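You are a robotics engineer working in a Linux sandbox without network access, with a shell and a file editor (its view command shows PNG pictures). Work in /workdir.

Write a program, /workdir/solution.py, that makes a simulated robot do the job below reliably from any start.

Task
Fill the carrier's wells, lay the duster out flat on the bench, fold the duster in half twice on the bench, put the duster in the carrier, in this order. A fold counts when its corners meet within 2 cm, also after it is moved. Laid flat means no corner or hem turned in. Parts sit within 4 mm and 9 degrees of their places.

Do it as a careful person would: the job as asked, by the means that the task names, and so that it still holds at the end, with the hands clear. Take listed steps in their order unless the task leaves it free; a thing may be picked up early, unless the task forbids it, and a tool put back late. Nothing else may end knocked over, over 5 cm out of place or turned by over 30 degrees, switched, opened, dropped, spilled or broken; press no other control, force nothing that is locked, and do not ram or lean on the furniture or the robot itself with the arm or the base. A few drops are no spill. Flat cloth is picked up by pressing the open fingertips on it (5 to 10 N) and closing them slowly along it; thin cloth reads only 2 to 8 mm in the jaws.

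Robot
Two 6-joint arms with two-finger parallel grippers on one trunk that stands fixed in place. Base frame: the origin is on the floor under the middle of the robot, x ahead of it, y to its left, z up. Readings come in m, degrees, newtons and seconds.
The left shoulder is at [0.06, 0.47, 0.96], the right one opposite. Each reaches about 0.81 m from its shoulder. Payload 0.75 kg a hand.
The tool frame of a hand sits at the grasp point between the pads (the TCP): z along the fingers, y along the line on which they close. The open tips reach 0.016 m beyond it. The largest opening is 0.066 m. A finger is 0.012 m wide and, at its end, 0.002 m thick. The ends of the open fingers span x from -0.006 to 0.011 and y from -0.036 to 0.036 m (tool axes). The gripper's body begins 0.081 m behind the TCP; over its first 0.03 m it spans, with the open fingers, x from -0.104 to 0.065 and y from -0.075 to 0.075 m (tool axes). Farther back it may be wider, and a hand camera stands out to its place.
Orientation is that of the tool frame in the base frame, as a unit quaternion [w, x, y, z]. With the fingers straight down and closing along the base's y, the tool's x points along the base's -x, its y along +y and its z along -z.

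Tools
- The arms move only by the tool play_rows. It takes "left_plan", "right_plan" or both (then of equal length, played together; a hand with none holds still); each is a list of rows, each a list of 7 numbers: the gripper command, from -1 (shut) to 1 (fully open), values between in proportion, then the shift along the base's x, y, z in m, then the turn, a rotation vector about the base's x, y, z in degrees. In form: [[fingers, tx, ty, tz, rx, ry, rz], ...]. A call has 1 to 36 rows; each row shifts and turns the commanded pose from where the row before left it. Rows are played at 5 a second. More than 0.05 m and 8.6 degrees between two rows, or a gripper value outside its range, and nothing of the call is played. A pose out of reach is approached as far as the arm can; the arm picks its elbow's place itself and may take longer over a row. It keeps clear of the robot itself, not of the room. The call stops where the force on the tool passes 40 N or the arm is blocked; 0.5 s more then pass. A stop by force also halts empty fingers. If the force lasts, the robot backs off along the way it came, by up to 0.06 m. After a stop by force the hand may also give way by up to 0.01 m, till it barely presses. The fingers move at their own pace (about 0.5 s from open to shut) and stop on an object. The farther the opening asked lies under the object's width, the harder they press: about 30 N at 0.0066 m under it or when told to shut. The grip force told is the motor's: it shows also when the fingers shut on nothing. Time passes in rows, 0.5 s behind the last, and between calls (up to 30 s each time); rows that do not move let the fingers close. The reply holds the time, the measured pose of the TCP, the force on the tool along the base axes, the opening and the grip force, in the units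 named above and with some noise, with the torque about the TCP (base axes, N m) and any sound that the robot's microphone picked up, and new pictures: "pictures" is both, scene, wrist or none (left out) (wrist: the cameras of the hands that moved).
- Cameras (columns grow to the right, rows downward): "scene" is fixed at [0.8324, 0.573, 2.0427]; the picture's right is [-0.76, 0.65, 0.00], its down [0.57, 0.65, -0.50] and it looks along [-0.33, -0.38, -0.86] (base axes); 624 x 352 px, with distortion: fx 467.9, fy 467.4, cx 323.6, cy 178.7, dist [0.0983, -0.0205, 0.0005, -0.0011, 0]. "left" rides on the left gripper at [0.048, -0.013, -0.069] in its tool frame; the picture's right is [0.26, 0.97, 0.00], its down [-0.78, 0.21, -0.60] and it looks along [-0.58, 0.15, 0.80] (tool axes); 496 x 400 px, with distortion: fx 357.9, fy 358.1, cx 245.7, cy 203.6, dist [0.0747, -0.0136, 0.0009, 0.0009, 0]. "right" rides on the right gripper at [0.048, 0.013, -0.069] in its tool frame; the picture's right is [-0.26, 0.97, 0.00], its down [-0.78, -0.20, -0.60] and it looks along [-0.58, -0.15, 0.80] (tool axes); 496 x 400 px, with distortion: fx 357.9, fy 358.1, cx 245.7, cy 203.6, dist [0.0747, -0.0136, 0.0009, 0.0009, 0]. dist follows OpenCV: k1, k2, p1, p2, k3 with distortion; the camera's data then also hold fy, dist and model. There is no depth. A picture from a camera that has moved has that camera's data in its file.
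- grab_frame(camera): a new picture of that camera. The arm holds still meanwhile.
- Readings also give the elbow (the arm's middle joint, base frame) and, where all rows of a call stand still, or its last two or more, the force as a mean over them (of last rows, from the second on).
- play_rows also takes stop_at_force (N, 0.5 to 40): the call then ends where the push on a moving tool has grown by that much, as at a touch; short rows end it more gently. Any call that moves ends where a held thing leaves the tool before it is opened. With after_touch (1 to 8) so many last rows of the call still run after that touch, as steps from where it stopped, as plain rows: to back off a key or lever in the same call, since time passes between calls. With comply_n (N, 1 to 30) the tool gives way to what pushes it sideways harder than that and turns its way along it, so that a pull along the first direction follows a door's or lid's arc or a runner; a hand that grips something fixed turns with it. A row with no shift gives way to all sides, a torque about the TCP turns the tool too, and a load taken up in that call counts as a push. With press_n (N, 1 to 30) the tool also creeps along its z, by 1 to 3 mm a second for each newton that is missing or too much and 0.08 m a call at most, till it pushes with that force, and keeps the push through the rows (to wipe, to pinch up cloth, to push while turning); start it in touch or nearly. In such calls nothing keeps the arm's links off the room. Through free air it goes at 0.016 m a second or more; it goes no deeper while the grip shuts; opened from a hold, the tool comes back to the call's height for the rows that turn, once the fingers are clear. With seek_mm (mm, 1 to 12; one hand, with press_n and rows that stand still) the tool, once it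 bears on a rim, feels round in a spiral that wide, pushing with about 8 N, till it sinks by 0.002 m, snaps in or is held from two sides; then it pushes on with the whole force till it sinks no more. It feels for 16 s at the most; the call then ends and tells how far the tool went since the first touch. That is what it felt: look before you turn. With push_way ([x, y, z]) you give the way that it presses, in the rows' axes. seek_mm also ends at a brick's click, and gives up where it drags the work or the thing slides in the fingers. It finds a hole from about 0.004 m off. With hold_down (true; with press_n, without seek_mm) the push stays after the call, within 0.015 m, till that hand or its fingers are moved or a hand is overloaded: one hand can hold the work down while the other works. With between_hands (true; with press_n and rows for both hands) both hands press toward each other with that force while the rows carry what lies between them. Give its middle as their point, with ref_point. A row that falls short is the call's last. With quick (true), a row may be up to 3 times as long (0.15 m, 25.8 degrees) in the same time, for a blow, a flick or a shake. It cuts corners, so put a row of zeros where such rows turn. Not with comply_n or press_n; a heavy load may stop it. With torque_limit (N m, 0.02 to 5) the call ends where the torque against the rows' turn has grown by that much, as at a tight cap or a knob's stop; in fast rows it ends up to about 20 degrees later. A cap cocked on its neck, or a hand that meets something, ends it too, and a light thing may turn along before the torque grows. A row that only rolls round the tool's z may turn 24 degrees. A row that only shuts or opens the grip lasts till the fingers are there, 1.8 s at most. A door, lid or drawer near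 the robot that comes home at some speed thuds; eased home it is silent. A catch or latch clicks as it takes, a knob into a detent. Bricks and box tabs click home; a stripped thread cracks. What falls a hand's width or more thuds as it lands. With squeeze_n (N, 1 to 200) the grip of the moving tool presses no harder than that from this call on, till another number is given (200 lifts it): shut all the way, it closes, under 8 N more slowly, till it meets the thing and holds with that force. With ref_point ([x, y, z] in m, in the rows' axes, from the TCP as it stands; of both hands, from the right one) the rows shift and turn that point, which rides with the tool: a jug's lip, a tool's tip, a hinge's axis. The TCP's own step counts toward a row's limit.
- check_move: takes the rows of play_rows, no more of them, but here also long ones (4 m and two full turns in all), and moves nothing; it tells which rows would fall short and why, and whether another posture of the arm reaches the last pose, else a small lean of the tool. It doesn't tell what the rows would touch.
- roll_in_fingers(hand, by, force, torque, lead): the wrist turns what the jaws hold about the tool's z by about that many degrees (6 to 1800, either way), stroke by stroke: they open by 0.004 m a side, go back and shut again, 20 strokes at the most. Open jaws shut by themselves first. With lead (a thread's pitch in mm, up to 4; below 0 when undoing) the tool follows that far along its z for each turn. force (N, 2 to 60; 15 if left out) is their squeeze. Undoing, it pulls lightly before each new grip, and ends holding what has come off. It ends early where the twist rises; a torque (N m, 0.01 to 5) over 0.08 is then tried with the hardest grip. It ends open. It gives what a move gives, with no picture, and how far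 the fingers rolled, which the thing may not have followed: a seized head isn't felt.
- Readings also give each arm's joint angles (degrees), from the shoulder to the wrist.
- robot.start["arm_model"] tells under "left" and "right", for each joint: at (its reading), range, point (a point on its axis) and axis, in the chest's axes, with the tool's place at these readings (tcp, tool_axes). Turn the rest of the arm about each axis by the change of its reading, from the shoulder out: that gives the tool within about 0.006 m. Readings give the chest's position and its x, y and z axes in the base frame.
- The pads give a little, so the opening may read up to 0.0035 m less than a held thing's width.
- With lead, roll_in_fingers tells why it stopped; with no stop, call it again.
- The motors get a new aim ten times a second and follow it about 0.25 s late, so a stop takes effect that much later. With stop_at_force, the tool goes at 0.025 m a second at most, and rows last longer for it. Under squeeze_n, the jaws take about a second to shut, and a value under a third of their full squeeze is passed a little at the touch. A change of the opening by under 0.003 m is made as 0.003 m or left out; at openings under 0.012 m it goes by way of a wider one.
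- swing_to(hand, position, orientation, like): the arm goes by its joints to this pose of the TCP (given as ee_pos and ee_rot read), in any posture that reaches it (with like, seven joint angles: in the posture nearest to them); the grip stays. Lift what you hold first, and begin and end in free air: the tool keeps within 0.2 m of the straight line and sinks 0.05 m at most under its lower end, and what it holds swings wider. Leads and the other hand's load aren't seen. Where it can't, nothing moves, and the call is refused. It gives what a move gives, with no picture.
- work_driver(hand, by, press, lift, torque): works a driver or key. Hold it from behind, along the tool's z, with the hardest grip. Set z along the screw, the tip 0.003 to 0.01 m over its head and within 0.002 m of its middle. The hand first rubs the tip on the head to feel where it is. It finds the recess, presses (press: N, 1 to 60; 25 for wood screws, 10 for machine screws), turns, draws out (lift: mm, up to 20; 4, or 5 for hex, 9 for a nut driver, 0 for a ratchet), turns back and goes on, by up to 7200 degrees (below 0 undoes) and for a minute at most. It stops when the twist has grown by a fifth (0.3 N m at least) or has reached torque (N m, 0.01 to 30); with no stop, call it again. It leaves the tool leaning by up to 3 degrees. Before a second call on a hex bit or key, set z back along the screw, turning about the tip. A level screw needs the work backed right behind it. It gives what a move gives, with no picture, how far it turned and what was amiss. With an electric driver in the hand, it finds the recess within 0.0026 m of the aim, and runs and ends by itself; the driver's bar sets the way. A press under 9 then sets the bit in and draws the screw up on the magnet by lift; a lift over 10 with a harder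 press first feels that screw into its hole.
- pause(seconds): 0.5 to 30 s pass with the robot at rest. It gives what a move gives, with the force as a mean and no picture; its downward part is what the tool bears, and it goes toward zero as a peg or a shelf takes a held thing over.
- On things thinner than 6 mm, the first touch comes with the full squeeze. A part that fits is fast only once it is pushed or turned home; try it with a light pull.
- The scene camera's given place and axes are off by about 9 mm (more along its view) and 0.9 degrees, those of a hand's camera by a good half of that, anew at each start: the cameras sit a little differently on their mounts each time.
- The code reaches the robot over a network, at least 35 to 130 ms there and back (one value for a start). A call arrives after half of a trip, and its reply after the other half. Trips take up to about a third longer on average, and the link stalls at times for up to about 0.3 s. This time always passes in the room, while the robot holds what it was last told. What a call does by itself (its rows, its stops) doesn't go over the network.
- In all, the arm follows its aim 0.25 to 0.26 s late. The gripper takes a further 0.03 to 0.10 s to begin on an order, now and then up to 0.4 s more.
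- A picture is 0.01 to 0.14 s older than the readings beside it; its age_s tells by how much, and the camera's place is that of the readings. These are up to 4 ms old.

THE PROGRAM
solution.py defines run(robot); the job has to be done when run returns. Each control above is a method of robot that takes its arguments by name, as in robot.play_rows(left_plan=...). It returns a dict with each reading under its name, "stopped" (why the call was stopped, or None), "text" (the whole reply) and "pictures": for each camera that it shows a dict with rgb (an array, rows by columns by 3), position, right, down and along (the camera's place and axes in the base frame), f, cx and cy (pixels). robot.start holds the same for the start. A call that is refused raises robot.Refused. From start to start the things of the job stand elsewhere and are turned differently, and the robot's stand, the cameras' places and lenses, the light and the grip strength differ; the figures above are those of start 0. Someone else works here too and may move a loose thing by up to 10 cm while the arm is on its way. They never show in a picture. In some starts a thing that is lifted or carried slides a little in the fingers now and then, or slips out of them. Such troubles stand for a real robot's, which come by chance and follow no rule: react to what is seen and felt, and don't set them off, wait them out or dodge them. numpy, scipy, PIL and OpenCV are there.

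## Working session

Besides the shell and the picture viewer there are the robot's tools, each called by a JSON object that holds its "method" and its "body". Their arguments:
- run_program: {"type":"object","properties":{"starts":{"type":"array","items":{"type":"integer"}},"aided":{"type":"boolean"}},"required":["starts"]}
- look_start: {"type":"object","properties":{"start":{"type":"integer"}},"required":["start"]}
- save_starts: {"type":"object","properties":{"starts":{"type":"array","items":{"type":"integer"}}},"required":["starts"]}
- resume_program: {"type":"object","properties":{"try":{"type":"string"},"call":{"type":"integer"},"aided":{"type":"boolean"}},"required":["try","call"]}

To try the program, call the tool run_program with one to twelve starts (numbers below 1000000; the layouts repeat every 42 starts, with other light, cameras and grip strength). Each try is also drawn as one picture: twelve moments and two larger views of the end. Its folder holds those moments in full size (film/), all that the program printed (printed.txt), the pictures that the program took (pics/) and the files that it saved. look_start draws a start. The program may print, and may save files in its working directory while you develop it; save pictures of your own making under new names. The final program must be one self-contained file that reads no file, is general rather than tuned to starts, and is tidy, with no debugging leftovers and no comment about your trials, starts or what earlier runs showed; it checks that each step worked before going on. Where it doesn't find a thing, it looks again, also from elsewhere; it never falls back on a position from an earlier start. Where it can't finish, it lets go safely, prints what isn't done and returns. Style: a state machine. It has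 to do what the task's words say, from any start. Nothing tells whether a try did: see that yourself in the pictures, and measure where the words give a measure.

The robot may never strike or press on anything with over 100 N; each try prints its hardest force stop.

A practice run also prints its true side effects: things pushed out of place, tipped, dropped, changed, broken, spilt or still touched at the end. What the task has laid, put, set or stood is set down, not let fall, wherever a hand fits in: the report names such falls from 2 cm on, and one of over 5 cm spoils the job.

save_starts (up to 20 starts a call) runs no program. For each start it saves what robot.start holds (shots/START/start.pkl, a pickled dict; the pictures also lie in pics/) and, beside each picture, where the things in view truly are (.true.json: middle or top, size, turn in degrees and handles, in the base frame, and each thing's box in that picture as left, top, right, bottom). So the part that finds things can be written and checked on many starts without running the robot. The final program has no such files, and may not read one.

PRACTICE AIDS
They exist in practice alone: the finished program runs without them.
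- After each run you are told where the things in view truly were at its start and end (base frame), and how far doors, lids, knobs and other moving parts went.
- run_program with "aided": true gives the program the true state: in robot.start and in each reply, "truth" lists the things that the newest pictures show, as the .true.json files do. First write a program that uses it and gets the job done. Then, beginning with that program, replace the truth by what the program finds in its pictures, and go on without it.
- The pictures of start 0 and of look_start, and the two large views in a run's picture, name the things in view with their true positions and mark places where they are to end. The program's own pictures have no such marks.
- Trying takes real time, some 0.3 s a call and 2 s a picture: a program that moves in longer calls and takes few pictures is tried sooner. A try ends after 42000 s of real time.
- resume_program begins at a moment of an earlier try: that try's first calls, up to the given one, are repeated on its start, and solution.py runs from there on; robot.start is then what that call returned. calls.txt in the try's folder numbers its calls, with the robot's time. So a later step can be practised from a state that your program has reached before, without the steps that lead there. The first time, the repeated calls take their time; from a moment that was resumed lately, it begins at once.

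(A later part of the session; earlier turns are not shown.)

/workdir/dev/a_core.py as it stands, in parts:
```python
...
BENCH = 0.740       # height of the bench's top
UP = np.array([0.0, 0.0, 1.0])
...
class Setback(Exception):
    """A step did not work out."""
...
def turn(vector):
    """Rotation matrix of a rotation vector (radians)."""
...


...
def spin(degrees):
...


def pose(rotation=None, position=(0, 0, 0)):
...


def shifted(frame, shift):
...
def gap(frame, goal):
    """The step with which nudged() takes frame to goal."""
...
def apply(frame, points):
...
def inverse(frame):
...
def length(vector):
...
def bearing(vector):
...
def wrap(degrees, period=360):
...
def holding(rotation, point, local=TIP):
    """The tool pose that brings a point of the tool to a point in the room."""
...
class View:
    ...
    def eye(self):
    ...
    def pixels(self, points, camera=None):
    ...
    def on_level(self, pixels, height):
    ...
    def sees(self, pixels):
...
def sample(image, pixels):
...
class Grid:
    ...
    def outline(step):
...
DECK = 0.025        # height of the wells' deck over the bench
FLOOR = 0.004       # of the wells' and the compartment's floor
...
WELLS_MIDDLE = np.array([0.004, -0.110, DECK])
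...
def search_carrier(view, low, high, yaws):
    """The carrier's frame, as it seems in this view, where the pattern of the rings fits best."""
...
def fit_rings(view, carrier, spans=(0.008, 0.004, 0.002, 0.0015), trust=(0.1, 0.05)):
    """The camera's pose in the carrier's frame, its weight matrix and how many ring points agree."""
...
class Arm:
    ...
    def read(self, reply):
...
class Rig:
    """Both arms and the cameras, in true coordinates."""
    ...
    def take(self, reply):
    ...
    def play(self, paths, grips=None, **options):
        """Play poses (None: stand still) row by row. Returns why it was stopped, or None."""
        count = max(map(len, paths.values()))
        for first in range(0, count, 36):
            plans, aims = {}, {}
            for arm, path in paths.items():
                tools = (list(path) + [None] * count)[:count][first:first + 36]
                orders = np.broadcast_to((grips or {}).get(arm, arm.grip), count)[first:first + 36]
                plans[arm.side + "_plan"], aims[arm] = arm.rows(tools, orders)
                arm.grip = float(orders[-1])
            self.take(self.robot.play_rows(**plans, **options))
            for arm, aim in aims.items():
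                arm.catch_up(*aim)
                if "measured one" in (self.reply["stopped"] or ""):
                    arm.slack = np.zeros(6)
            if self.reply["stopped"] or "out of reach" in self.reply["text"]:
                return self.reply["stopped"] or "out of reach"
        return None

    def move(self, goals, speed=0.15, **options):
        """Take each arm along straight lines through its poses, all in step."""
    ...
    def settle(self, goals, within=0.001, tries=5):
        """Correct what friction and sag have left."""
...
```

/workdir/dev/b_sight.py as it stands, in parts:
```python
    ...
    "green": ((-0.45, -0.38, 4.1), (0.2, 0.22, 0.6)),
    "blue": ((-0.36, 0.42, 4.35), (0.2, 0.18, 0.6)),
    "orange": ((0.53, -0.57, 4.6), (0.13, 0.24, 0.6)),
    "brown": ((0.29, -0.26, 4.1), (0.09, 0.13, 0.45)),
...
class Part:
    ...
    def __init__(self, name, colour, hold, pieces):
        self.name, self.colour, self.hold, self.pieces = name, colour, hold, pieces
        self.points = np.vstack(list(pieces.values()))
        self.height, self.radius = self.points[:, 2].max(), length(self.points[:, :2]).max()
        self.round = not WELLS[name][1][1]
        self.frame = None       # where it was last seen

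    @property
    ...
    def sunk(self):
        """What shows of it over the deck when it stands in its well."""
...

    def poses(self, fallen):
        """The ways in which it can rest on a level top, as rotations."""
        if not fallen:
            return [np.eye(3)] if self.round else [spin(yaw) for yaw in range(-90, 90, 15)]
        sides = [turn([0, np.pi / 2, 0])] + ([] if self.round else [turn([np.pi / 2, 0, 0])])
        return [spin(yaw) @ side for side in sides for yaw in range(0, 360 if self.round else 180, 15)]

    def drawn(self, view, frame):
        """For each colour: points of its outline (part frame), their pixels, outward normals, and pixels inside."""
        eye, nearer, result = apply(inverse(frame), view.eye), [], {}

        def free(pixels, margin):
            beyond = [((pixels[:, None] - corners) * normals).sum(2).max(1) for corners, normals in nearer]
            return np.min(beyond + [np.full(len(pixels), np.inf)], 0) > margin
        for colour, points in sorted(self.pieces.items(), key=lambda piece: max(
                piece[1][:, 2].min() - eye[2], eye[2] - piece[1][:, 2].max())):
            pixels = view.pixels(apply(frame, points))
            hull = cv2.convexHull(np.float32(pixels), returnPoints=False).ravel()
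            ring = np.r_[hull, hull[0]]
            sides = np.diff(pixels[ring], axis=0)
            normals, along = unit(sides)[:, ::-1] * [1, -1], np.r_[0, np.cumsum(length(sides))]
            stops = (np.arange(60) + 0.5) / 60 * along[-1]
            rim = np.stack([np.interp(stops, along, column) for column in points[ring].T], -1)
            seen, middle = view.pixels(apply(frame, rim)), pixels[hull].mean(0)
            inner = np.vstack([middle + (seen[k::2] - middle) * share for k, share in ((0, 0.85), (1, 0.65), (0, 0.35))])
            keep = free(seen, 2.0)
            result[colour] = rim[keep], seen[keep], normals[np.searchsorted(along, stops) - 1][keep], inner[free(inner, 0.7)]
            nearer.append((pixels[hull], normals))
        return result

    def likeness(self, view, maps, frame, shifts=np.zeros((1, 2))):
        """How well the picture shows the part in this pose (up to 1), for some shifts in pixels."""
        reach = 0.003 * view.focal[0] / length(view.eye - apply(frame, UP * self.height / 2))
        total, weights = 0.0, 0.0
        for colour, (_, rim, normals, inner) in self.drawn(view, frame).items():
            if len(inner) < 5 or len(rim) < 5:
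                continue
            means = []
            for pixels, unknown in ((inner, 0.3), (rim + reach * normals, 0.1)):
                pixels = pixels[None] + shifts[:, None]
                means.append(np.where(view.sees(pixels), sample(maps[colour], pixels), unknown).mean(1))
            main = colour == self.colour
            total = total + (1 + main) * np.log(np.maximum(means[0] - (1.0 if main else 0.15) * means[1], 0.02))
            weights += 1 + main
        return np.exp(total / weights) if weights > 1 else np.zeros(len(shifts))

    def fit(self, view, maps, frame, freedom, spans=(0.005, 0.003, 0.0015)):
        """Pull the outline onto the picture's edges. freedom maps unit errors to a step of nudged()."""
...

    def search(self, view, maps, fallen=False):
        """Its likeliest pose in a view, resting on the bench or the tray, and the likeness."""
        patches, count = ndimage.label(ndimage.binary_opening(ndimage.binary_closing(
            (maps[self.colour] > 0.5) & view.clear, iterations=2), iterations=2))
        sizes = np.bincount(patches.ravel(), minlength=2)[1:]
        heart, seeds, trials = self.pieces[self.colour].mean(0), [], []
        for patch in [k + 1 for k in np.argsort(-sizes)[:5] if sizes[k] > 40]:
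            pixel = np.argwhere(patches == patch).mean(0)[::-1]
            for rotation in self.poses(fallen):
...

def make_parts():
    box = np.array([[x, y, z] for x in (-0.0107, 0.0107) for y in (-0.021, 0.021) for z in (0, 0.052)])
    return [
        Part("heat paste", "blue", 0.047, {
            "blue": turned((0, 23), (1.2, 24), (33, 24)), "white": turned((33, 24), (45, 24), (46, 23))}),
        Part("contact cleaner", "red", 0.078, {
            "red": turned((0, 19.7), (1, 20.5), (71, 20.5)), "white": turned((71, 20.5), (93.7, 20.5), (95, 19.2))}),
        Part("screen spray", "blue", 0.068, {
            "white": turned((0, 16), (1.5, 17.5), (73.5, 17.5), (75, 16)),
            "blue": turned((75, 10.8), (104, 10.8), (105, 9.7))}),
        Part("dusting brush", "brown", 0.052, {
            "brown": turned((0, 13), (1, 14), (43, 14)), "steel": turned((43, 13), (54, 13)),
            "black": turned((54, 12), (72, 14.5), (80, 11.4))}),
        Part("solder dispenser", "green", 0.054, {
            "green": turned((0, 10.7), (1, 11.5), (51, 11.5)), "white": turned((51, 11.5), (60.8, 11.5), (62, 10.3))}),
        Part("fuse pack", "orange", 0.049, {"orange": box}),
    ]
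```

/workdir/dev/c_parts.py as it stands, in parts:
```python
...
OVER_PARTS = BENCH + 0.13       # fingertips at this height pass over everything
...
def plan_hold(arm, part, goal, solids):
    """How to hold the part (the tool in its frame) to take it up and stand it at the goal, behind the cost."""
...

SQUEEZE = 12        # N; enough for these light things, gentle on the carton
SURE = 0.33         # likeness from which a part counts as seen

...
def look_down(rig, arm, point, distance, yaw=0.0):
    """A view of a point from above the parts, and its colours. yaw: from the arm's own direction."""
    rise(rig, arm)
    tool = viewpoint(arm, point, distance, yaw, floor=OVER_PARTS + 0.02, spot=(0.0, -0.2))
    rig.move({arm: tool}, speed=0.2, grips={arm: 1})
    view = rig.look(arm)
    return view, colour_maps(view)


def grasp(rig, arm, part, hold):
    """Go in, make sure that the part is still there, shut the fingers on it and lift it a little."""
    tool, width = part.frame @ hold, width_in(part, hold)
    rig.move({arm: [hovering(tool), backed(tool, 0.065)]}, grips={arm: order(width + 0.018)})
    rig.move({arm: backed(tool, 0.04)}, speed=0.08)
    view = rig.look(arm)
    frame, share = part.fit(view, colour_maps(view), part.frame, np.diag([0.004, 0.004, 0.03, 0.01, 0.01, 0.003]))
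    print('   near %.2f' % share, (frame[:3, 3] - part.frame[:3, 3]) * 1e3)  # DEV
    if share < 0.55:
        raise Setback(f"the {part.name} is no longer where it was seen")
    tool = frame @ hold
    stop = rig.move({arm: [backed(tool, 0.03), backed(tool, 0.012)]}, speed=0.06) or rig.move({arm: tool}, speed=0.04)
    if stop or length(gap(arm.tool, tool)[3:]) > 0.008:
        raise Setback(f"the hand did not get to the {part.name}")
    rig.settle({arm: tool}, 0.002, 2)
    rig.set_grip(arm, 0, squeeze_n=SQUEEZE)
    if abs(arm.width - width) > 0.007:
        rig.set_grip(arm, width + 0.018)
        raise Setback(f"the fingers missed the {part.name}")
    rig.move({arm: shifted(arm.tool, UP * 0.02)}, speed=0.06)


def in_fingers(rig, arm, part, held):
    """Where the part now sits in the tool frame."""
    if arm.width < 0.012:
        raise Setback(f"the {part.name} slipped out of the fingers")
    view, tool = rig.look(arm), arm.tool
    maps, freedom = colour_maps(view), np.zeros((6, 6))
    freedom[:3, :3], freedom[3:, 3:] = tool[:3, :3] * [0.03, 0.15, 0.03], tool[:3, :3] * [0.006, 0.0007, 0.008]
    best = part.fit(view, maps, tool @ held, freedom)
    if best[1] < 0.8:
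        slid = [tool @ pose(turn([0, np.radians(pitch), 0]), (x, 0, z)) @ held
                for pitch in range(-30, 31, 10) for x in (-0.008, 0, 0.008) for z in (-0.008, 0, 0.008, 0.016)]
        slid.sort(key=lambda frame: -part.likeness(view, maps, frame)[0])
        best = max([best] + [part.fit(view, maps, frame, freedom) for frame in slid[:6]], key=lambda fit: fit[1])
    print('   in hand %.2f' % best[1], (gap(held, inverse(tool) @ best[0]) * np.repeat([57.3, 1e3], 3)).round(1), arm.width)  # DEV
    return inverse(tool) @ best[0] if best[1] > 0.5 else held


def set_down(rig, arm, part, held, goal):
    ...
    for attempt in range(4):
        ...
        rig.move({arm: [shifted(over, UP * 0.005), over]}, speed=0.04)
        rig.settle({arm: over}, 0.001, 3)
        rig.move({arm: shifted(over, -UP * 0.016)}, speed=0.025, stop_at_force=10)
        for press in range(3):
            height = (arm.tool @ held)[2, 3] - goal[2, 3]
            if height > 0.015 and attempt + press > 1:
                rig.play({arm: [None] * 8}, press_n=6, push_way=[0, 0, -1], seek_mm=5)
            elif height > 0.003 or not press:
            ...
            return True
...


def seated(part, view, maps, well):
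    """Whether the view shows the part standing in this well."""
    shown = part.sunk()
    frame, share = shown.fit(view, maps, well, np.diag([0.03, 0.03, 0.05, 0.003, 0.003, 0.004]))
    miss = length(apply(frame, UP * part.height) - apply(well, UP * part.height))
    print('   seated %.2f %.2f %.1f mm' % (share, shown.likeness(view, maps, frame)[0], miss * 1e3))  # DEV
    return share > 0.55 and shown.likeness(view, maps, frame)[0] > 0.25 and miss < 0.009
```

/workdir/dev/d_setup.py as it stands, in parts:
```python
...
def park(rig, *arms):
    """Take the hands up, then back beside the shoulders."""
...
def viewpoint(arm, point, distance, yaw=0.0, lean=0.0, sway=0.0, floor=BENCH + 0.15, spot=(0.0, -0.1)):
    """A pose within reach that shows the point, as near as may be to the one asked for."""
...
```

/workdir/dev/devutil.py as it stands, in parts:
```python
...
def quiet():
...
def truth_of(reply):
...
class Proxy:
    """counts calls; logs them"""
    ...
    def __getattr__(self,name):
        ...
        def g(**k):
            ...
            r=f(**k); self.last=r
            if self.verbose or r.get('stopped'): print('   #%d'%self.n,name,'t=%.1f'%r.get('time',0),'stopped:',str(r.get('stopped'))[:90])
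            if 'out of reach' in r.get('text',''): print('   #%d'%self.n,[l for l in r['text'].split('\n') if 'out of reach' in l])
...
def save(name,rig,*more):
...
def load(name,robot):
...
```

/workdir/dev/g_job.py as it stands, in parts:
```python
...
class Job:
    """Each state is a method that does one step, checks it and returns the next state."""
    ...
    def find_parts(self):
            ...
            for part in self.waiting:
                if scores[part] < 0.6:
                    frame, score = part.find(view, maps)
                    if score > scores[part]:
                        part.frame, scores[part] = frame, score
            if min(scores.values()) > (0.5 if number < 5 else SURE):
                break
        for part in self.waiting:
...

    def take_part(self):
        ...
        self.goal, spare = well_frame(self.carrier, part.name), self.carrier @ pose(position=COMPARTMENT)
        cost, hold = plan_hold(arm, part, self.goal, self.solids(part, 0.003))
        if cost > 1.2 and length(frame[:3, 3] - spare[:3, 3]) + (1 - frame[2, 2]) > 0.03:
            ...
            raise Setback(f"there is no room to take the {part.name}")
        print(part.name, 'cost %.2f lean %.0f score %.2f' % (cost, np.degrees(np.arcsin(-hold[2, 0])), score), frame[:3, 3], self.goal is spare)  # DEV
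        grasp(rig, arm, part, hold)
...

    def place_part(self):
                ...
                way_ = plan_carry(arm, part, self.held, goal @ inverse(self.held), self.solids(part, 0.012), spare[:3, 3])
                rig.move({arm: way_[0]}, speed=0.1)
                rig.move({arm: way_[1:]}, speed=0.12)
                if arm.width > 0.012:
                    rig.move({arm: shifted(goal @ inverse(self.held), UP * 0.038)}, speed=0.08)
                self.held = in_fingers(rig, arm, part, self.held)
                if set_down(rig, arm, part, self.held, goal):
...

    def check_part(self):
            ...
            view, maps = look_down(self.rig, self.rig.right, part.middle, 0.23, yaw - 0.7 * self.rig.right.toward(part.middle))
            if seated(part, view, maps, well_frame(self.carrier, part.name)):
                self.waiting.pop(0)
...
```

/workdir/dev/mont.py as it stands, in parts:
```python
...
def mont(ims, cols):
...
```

View /workdir/dev/v.png

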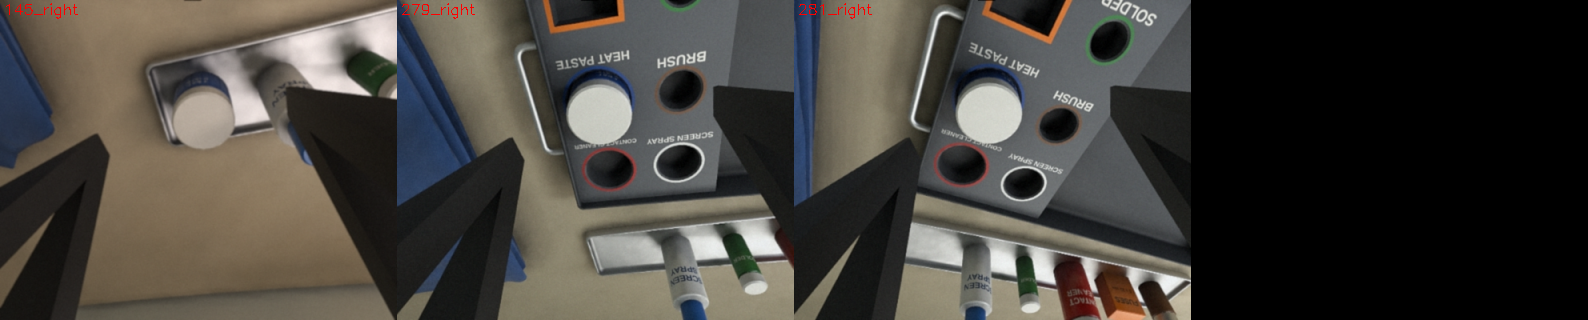

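```bash
cd /workdir; python3 - <<'E'
s=open('dev/b_sight.py').read()
s=s.replace('''    "orange": ((0.53''','''    "navy": ((-0.26, 0.36, 4.1), (0.2, 0.2, 0.55)),
    "orange": ((0.53''').replace('"blue": ((-0.36, 0.42, 4.35)','"blue": ((-0.43, 0.42, 4.5)').replace('''"heat paste", "blue", 0.047, {
            "blue"''','''"heat paste", "navy", 0.047, {
            "navy"''')
s=s.replace("for k, share in ((0, 0.85), (1, 0.65), (0, 0.35))])","for k, share in enumerate((0.92, 0.82, 0.65, 0.35))])").replace("seen[k::2]","seen[k % 2::2]")
s=s.replace("shifts=np.zeros((1, 2))):","shifts=np.zeros((1, 2)), apart=0.8):").replace("(1.0 if main else 0.15) * means[1]","apart * (1.0 if main else 0.15) * means[1]")
s=s.replace('''for some shifts in pixels."""''','''for some shifts in pixels.

        apart: how much it counts against the pose that the colours go on outside the outline."""''')
a=s.index('    def poses('); b=s.index('    def drawn(')
s=s[:a]+'''    def poses(self, fallen):
        """The ways in which it may stand or, after a fall, lie or lean, as rotations."""
        upright = [np.eye(3)] if self.round else [spin(yaw) for yaw in range(-90, 90, 15)]
        if not fallen:
            return upright
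        return upright + [spin(yaw) @ turn(axis * np.radians(tilt)) for axis in np.eye(3)[self.round:2]
                          for tilt, step in ((30, 40), (60, 24), (90, 15)) for yaw in range(0, 360, step)]

'''+s[b:]
a=s.index('    def search('); b=s.index('def make_parts')
s=s[:a]+'''    def freedom(self, fallen):
        """How far a fit may turn and shift it."""
        if fallen:
            return np.diag([0.15, 0.15, 0.3, 0.02, 0.02, 0.015])
        return np.diag([0.004, 0.004, 0.0 if self.round else 0.3, 0.02, 0.02, 0.002])

    def search(self, view, maps, fallen=False):
        """Its likeliest pose in a view and the likeness: standing on the bench or the tray, or in any pose."""
        patches, _ = ndimage.label(ndimage.binary_opening(ndimage.binary_closing(
            (maps[self.colour] > 0.5) & view.clear, iterations=2), iterations=2))
        sizes = np.bincount(patches.ravel(), minlength=2)[1:]
        heart, seeds, trials = self.pieces[self.colour].mean(0), [], []
        for patch in [k + 1 for k in np.argsort(-sizes)[:4] if sizes[k] > 40]:
            pixel = np.argwhere(patches == patch).mean(0)[::-1]
            for rotation in self.poses(fallen):
                level = BENCH + (0.012 if fallen else FLOOR) - ((self.points - heart) @ rotation[2]).min()
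                middle = view.on_level(pixel, level)[0]
                if 0.1 < length(middle - view.eye) < 0.6:
                    shown = self.drawn(view, holding(rotation, middle, heart))[self.colour][3]
                    if len(shown):
                        seeds.append((rotation, view.on_level(2 * pixel - shown.mean(0), level)[0]))
        if self.frame is not None and fallen == self.fallen:
            seeds.append((self.frame[:3, :3], apply(self.frame, heart)))
        for rotation, middle in seeds:
            shifts = (np.argwhere(np.ones((7, 7))) - 3) * 0.0035 * view.focal[0] / length(middle - view.eye)
            scores = self.likeness(view, maps, holding(rotation, middle, heart), shifts)
            middle = view.on_level(view.pixels(middle) + shifts[scores.argmax()], middle[2])[0]
            trials.append((scores.max(), holding(rotation, middle, heart)))
        best = None, 0.0
        for score, frame in sorted(trials, key=lambda trial: -trial[0])[:14 if fallen else 6]:
            if score > max(0.3, best[1] - 0.1):
                for _ in range(1 + fallen):
                    frame, share = self.fit(view, maps, frame, self.freedom(fallen))
                points = apply(frame, self.points)
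                score = self.likeness(view, maps, frame)[0] * share * view.sees(view.pixels(points)).mean()
                if score > best[1] and -0.01 < points[:, 2].min() - BENCH < 0.045:
                    best = frame, score
        return best

    def find(self, view, maps, beat, thorough=True):
        """Take over its pose from this view if it shows there better than `beat`. Returns the best likeness."""
        frame, score = self.search(view, maps)
        fallen = False
        unmoved = frame is not None and self.frame is not None and length(gap(frame, self.frame)[3:]) < 0.01
        if thorough and not (unmoved and score > 0.45):
            other, other_score = self.search(view, maps, fallen=True)
            if other_score > score + 0.08:
                frame, score, fallen = self.right_way_up(view, other), other_score, True
        if score > beat:
            self.frame, self.fallen = frame, fallen
        return max(score, beat)

    def right_way_up(self, view, frame):
        """A lying box has the same outline either way round; its bold lettering is nearer its top."""
        if self.round or frame[2, 2] > 0.7:
            return frame
        face = self.points[:, 0].max() * np.sign(apply(inverse(frame), view.eye)[0])
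        upper, lower = (np.mean([sample(view.rgb[..., 0], view.pixels(apply(frame, [
            (face, y, z + dz) for y in np.linspace(-0.015, 0.015, 30)]))).std() for dz in (-0.003, 0, 0.003)])
            for z in (0.034, 0.018))
        return frame if upper >= lower else frame @ pose(np.diag([1.0, -1, -1]), UP * self.height)


'''+s[b:]
s=s.replace("        self.frame = None       # where it was last seen\n","        self.frame, self.fallen = None, False       # as it was last seen\n")
open('dev/b_sight.py','w').write(s)

s=open('dev/a_core.py').read()
s=s.replace('''                if "measured one" in (self.reply["stopped"] or ""):
                    arm.slack = np.zeros(6)
''','''                if "measured one" in (self.reply["stopped"] or ""):
                    arm.slack = np.zeros(6)
            if "left the tool" in (self.reply["stopped"] or ""):
                self.take(self.robot.pause(seconds=1.5))        # the empty fingers shut meanwhile
                return "slipped"
''')
open('dev/a_core.py','w').write(s)

s=open('dev/c_parts.py').read()
s=s.replace("tool = viewpoint(arm, point, distance, yaw, floor=OVER_PARTS + 0.02, spot=(0.0, -0.2))","tool = viewpoint(arm, point, distance, yaw, 12, floor=OVER_PARTS + 0.02, spot=(0.0, -0.18))")
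s=s.replace("np.diag([0.004, 0.004, 0.03, 0.01, 0.01, 0.003]))\n","part.freedom(part.fallen) * [1, 1, 1, 1, 1, 2])\n")
s=s.replace("SQUEEZE = 12        # N; enough for these light things, gentle on the carton\n","").replace("squeeze_n=SQUEEZE","squeeze_n=20 if part.round else 14")
s=s.replace("SURE = 0.33 ","SURE = 0.3  ")
s=s.replace('''        rig.settle({arm: over}, 0.001, 3)
        rig.move({arm: shifted(over, -UP * 0.016)}, speed=0.025, stop_at_force=10)
        for press in range(3):
''','''        rig.settle({arm: over}, 0.001, 3)
        still_held(arm, part)
        rig.move({arm: shifted(over, -UP * 0.016)}, speed=0.025, stop_at_force=9)
        for press in range(3):
            still_held(arm, part)
''').replace('''    if arm.width < 0.012:
        raise Setback(f"the {part.name} slipped out of the fingers")
    view, tool = rig.look(arm), arm.tool
''','''    view, tool = rig.look(arm), arm.tool
    still_held(arm, part)
''').replace('''def in_fingers(''','''def still_held(arm, part):
    if arm.width < 0.012:
        raise Setback(f"the {part.name} slipped out of the fingers")


def in_fingers(''')
a=s.index('def seated(')
s=s[:a]+'''def seated(part, view, maps, well):
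    """Whether the view shows the part standing in this well."""
    shown = part.sunk()
    frame, share = shown.fit(view, maps, well, np.diag([0.03, 0.03, 0.05, 0.003, 0.003, 0.004]))
    miss = length(apply(frame, UP * part.height) - apply(well, UP * part.height))
    print('   seated %.2f %.2f %.1f mm' % (share, shown.likeness(view, maps, frame, apart=0)[0], miss * 1e3))  # DEV
    return share > 0.45 and shown.likeness(view, maps, frame, apart=0)[0] > 0.3 and miss < 0.008


def follow_carrier(calibration, view):
    """Keep track of the carrier, should it have been pushed. Returns whether its rings were seen."""
    carrier = calibration.carrier
    middle = apply(carrier, WELLS_MIDDLE)
    camera, _, agreeing = fit_rings(view, carrier, (0.005, 0.003, 0.0015), (0.015, 0.005))
    if agreeing < 60:
        seeming, _ = search_carrier(view, middle - 0.2, middle + 0.2, bearing(carrier[:3, 0]) + np.arange(-32, 33, 4))
        camera, _, agreeing = fit_rings(view, seeming, trust=(0.03, 0.01))
        if agreeing < 70:
            print('   rings lost', agreeing)  # DEV
            return False
    seeming = view.pose @ inverse(camera)
    found = view.on_level(view.pixels(apply(seeming, WELLS_MIDDLE)), BENCH + DECK)[0]
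    print('   rings', agreeing, (found - middle) * 1e3, '%.1f' % (bearing(seeming[:3, 0]) - bearing(carrier[:3, 0])))  # DEV
    if length(found - middle) > 0.0025 or abs(wrap(bearing(seeming[:3, 0]) - bearing(carrier[:3, 0]))) > 2:
        carrier = holding(spin(bearing(seeming[:3, 0])), found, WELLS_MIDDLE)
        calibration.place = np.array([*carrier[:2, 3], np.radians(bearing(carrier[:3, 0]))])
    return True
'''
open('dev/c_parts.py','w').write(s)

s=open('dev/g_job.py').read()
s=s.replace('''                if scores[part] < 0.6:
                    frame, score = part.find(view, maps)
                    if score > scores[part]:
                        part.frame, scores[part] = frame, score
            if min(scores.values()) > (0.5 if number < 5 else SURE):''','''                if scores[part] < 0.55:
                    scores[part] = part.find(view, maps, scores[part], part.handled or number > 2)
            if min(scores.values()) > (0.45 if number < 5 else SURE):''')
s=s.replace('''        frame, score = part.find(view, maps)
        if score < SURE:
            raise Setback(f"the {part.name} is no longer where it was seen")
        part.frame = frame
''','''        score = part.find(view, maps, SURE)
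        if score == SURE:
            raise Setback(f"the {part.name} is no longer where it was seen")
        frame, part.handled = part.frame, True
''').replace('''        cost, hold = plan_hold(arm, part, self.goal, self''','''        if length(apply(frame, UP * part.height) - apply(self.goal, UP * part.height)) < 0.008:
            return self.check_part
        cost, hold = plan_hold(arm, part, self.goal, self''').replace('''            if seated(part, view''','''            follow_carrier(self.calibration, view)
            if seated(part, view''').replace('''                rig.move({arm: way_[0]}, speed=0.1)
                rig.move({arm: way_[1:]}, speed=0.12)
                if arm.width > 0.012:
                    rig.move({arm: shifted(goal @ inverse(self.held), UP * 0.038)}, speed=0.08)
''','''                for leg in (way_[0], way_[1:], shifted(goal @ inverse(self.held), UP * 0.038)):
                    rig.move({arm: leg}, speed=0.1)
                    still_held(arm, part)
''').replace("frame[:3, 3], self.goal is spare)","frame[:3, 3], self.goal is spare, part.fallen)")
open('dev/g_job.py','w').write(s)
s=open('dev/b_sight.py').read()
s=s.replace("# as it was last seen\n","# as it was last seen\n        self.handled = False\n"); open('dev/b_sight.py','w').write(s)
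s=open('dev/devutil.py').read()
s+='''
_look=Rig.look
def look(self,arm):
    v=_look(self,arm); os.makedirs('views',exist_ok=True); w=copy.copy(v); w.rgb=cv2.imencode('.png',np.uint8(v.rgb))[1]; w.clear=np.packbits(v.clear)
    w.width=arm.width; w.truth=truth_of(self.reply)
    pickle.dump(w,open('views/%03d_%s.pkl'%(self.robot.n,arm.side[0]),'wb')); return v
Rig.look=look
def getview(f):
    v=pickle.load(open(f,'rb')); v.rgb=cv2.imdecode(v.rgb,1).astype(np.float32); v.clear=np.unpackbits(v.clear).reshape(v.rgb.shape[:2])>0; return v
import builtins
_print=builtins.print
def numbered(proxy):
    builtins.print=lambda *a,**k:_print('%3d'%proxy.n,*a,**k)
'''
s=s.replace("print('   #%d'%self.n,name,'t=%.1f'%r.get('time',0),'stopped:',str(r.get('stopped'))[:90])","print('   STOP',str(r.get('stopped'))[11:90])")
open('dev/devutil.py','w').write(s)
E
cat > dev/vw.py <<'E'
import sys,glob; sys.path.insert(0,'/workdir/dev')
from devutil import *
from mont import mont
# vw.py cols scale run:from-to ...
ims=[]
for a in sys.argv[3:]:
    r,k=a.split(':'); lo,hi=map(int,k.split('-'))
    for f in sorted(glob.glob('/workdir/runs/%s*/views/*.pkl'%r)):
        if lo<=int(os.path.basename(f).split('_')[0])<=hi:
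            im=cv2.resize(np.uint8(getview(f).rgb[...,::-1]),None,fx=float(sys.argv[2]),fy=float(sys.argv[2]),interpolation=cv2.INTER_AREA); cv2.putText(im,os.path.basename(f)[:-4],(3,14),0,0.5,(0,0,255),1); ims.append(im)
cv2.imwrite('/workdir/dev/v.png',mont(ims,int(sys.argv[1])))
E
cat > solution.py <<'E'
import sys; sys.path.insert(0,'/workdir/dev')
from devutil import *
from g_job import *
def run(robot):
    quiet(); S=os.getcwd().split('start')[-1]; job=Job(Proxy(robot)); numbered(job.rig.robot); job.run(job.get_ready); park(job.rig,job.rig.right); job.setbacks.clear(); save('filled_'+S,job.rig,job.calibration)
E
```

```text
(no output)
```

{"method": "run_program", "body": {"starts": [0,6], "aided": true}}

```text
start 0: the program ran to its end; ended at 372 s after 254 calls; force stops 0; side effects: none; picture: runs/064_start0/film.png
truly, at the start (base frame, m): screen spray middle [0.606, -0.273, 0.796], turned -85.0 degrees; contact cleaner middle [0.595, -0.143, 0.791], turned -85.0 degrees; dusting brush middle [0.585, -0.019, 0.784], turned -85.0 degrees; heat paste middle [0.612, -0.338, 0.767], turned -85.0 degrees; solder dispenser middle [0.601, -0.208, 0.775], turned -85.0 degrees; fuse pack middle [0.59, -0.079, 0.77], turned -85.0 degrees; duster middle [0.475, 0.264, 0.761], its own corners [[0.448, 0.268, 0.741], [0.4, 0.195, 0.761], [0.602, 0.248, 0.741], [0.502, 0.373, 0.742]], 24% lying open; bench top [0.594, -0.098, 0.74], turned -85.0 degrees; carrier top [0.409, -0.129, 0.744], turned -85.0 degrees; folded blue t-shirt middle [0.522, -0.591, 0.769], turned -84.0 degrees; folded blue t-shirt middle [0.529, -0.597, 0.749], turned -87.0 degrees
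truly, at the end (base frame, m): screen spray middle [0.493, -0.266, 0.796], turned -37.0 degrees; contact cleaner middle [0.498, -0.329, 0.791], turned -99.0 degrees; dusting brush middle [0.425, -0.274, 0.784], turned -141.0 degrees; heat paste middle [0.43, -0.335, 0.767], turned -71.0 degrees; solder dispenser middle [0.355, -0.279, 0.775], turned -80.0 degrees; fuse pack middle [0.405, -0.128, 0.77], turned -89.0 degrees; duster middle [0.475, 0.264, 0.761], its own corners [[0.448, 0.268, 0.741], [0.4, 0.195, 0.761], [0.602, 0.248, 0.741], [0.502, 0.373, 0.742]], 24% lying open; bench top [0.594, -0.098, 0.74], turned -85.0 degrees; carrier top [0.409, -0.129, 0.744], turned -85.0 degrees; blue plug middle [0.261, 0.661, 0.746], turned -85.0 degrees; folded blue t-shirt middle [0.522, -0.591, 0.769], turned -84.0 degrees; blue lead middle [0.391, 0.671, 0.743]; folded blue t-shirt middle [0.529, -0.597, 0.749], turned -87.0 degrees; white plug middle [0.253, 0.716, 0.746], turned -85.0 degrees; white lead middle [0.387, 0.726, 0.743]; yellow plug middle [0.257, 0.771, 0.746], turned -85.0 degrees
254 CHECKPOINT filled_0 try 064_start0 call 254

start 6: the program ran to its end; ended at 474 s after 306 calls; force stops 0; side effects: none; picture: runs/064_start6/film.png
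truly, at the start (base frame, m): screen spray middle [0.598, -0.337, 0.796], turned -90.0 degrees; contact cleaner middle [0.599, -0.207, 0.791], turned -90.0 degrees; dusting brush middle [0.599, -0.082, 0.784], turned -90.0 degrees; heat paste middle [0.598, -0.402, 0.767], turned -90.0 degrees; solder dispenser middle [0.599, -0.272, 0.775], turned -90.0 degrees; fuse pack middle [0.599, -0.142, 0.77], turned -90.0 degrees; duster middle [0.522, 0.198, 0.761], its own corners [[0.497, 0.206, 0.741], [0.438, 0.141, 0.761], [0.646, 0.164, 0.741], [0.565, 0.301, 0.742]], 24% lying open; carrier top [0.398, -0.181, 0.744], turned -94.0 degrees; folded blue t-shirt middle [0.442, -0.654, 0.769], turned -92.0 degrees; folded blue t-shirt middle [0.448, -0.662, 0.749], turned -95.0 degrees
truly, at the end (base frame, m): screen spray middle [0.462, -0.331, 0.796], turned -44.0 degrees; contact cleaner middle [0.458, -0.392, 0.791], turned -104.0 degrees; dusting brush middle [0.393, -0.326, 0.784], turned -135.0 degrees; heat paste middle [0.389, -0.388, 0.767], turned -63.0 degrees; solder dispenser middle [0.322, -0.322, 0.775], turned -84.0 degrees; fuse pack middle [0.394, -0.179, 0.77], turned -93.0 degrees; duster middle [0.522, 0.198, 0.761], its own corners [[0.497, 0.206, 0.741], [0.438, 0.141, 0.761], [0.646, 0.164, 0.741], [0.565, 0.301, 0.742]], 24% lying open; bench top [0.586, -0.178, 0.74], turned -94.0 degrees; carrier top [0.399, -0.181, 0.744], turned -94.0 degrees; folded blue t-shirt middle [0.442, -0.654, 0.769], turned -92.0 degrees; folded blue t-shirt middle [0.448, -0.662, 0.749], turned -95.0 degrees; house-call carrier middle [0.394, -0.246, 0.757], turned -94.0 degrees
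306 CHECKPOINT filled_6 try 064_start6 call 306
```

```bash
cd /workdir; for d in runs/064_*; do echo == $d; grep -vE "in hand 0.[89]|in hand 1|near 0.[89]" $d/log.txt; done
```

```text
== runs/064_start0
 42 heat paste cost 0.69 lean 16 score 0.66 [ 0.6141 -0.3405  0.7426] False False
 59    down [1.179  0.5337 0.759 ]
 63    rings 117 [-0.5719 -1.2093  0.    ] -0.1
 63    seated 0.69 0.48 2.1 mm
 65 contact cleaner cost 0.55 lean 32 score 0.65 [ 0.5992 -0.1463  0.7446] False False
 84    down [ 3.1461 -1.3347  1.011 ]
 88    rings lost 0
 88    seated 0.70 0.73 1.4 mm
 90 screen spray cost 0.57 lean 16 score 0.61 [ 0.61   -0.2755  0.7426] False False
100    in hand 0.69 [ 1.  -1.4  2.2  0.3 -0.2  3.4] 0.0333
109    down [ 0.6323 -0.3092  1.3006]
113    rings lost 0
113    seated 0.68 0.73 4.2 mm
115 dusting brush cost 1.49 lean 48 score 0.52 [ 0.5904 -0.0214  0.7428] False False
128    in hand 0.79 [ 0.   0.7  0.7  0.8  0.6 -0.1] 0.0252
134    down [0.8643 0.793  1.7465]
138    rings 106 [-0.0677 -0.6171  0.    ] -0.1
138    seated 0.56 0.56 2.1 mm
140 solder dispenser cost 0.47 lean 16 score 0.59 [ 0.6055 -0.2106  0.742 ] False False
155    down [ 0.9175  0.84   -1.0935]
159    rings 85 [ 0.1849 -0.0585  0.    ] -0.1
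159    seated 0.78 0.72 1.6 mm
161 fuse pack cost inf lean 48 score 0.50 [ 0.5973 -0.0809  0.7408] True False
179    down [1.5736 2.1704 1.748 ]
183 take_part: the fuse pack is no longer where it was seen
197 take_part: the fuse pack is no longer where it was seen
211 take_part: the fuse pack is no longer where it was seen
225 take_part: the fuse pack is no longer where it was seen
239 take_part: the fuse pack is no longer where it was seen
253 take_part: the fuse pack is no longer where it was seen
254 CHECKPOINT filled_0 254
== runs/064_start6
 50 heat paste cost 0.38 lean -0 score 0.42 [ 0.5933 -0.4049  0.7434] False False
 68    down [ 0.1149  0.5864 -0.1206]
 72    rings 152 [-1.2835 -0.9382  0.    ] -0.1
 72    seated 0.74 0.57 1.8 mm
 74 contact cleaner cost 0.31 lean 16 score 0.48 [ 0.5963 -0.2104  0.745 ] False False
 89    down [ 1.0602 -0.8384  0.1545]
 93    rings lost 0
 93    seated 0.68 0.61 2.0 mm
 95 screen spray cost 0.26 lean 0 score 0.46 [ 0.5963 -0.3399  0.7422] False False
111    down [ 1.3336 -1.8617  0.4034]
115    rings lost 0
115    seated 0.52 0.57 3.3 mm
117 dusting brush cost 0.78 lean 32 score 0.49 [ 0.5989 -0.0853  0.743 ] False False
134    down [2.6949 0.3249 0.492 ]
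138    rings 91 [-0.194  -0.8238  0.    ] 0.0
138    seated 0.62 0.51 1.5 mm
140 solder dispenser cost 0.15 lean 8 score 0.38 [ 0.5961 -0.2751  0.7427] False False
155    down [ 0.0558 -0.0484 -0.713 ]
159    rings 81 [-0.1678  0.1354  0.    ] 0.0
159    seated 0.71 0.63 1.9 mm
161 fuse pack cost 1.93 lean 32 score 0.43 [ 0.6006 -0.1447  0.7413] True False
179    down [0.2991 1.5304 2.1541]
183 take_part: the fuse pack is no longer where it was seen
209 take_part: the fuse pack is not found
233 take_part: the fuse pack is not found
257 take_part: the fuse pack is not found
281 take_part: the fuse pack is not found
305 take_part: the fuse pack is not found
306 CHECKPOINT filled_6 306
```

```bash
cd /workdir && cat dev/a_core.py
```

```text
import collections
import itertools

import cv2
import numpy as np
from scipy import ndimage
from scipy.optimize import least_squares
from scipy.spatial.transform import Rotation

BENCH = 0.740       # height of the bench's top
UP = np.array([0.0, 0.0, 1.0])
OPENING = 0.066     # of the fully open fingers
TIP = np.array([0.003, 0.0, 0.016])     # middle of the fingertips, in the tool frame


class Setback(Exception):
    """A step did not work out."""


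# ---------------------------------------------------------------- geometry

def turn(vector):
    """Rotation matrix of a rotation vector (radians)."""
    return cv2.Rodrigues(np.asarray(vector, float))[0]


def turn_of(matrix):
    """Rotation vector (radians) of a rotation matrix."""
    return Rotation.from_matrix(matrix).as_rotvec()


def spin(degrees):
    return turn(UP * np.radians(degrees))


def pose(rotation=None, position=(0, 0, 0)):
    frame = np.eye(4)
    if rotation is not None:
        frame[:3, :3] = rotation
    frame[:3, 3] = position
    return frame


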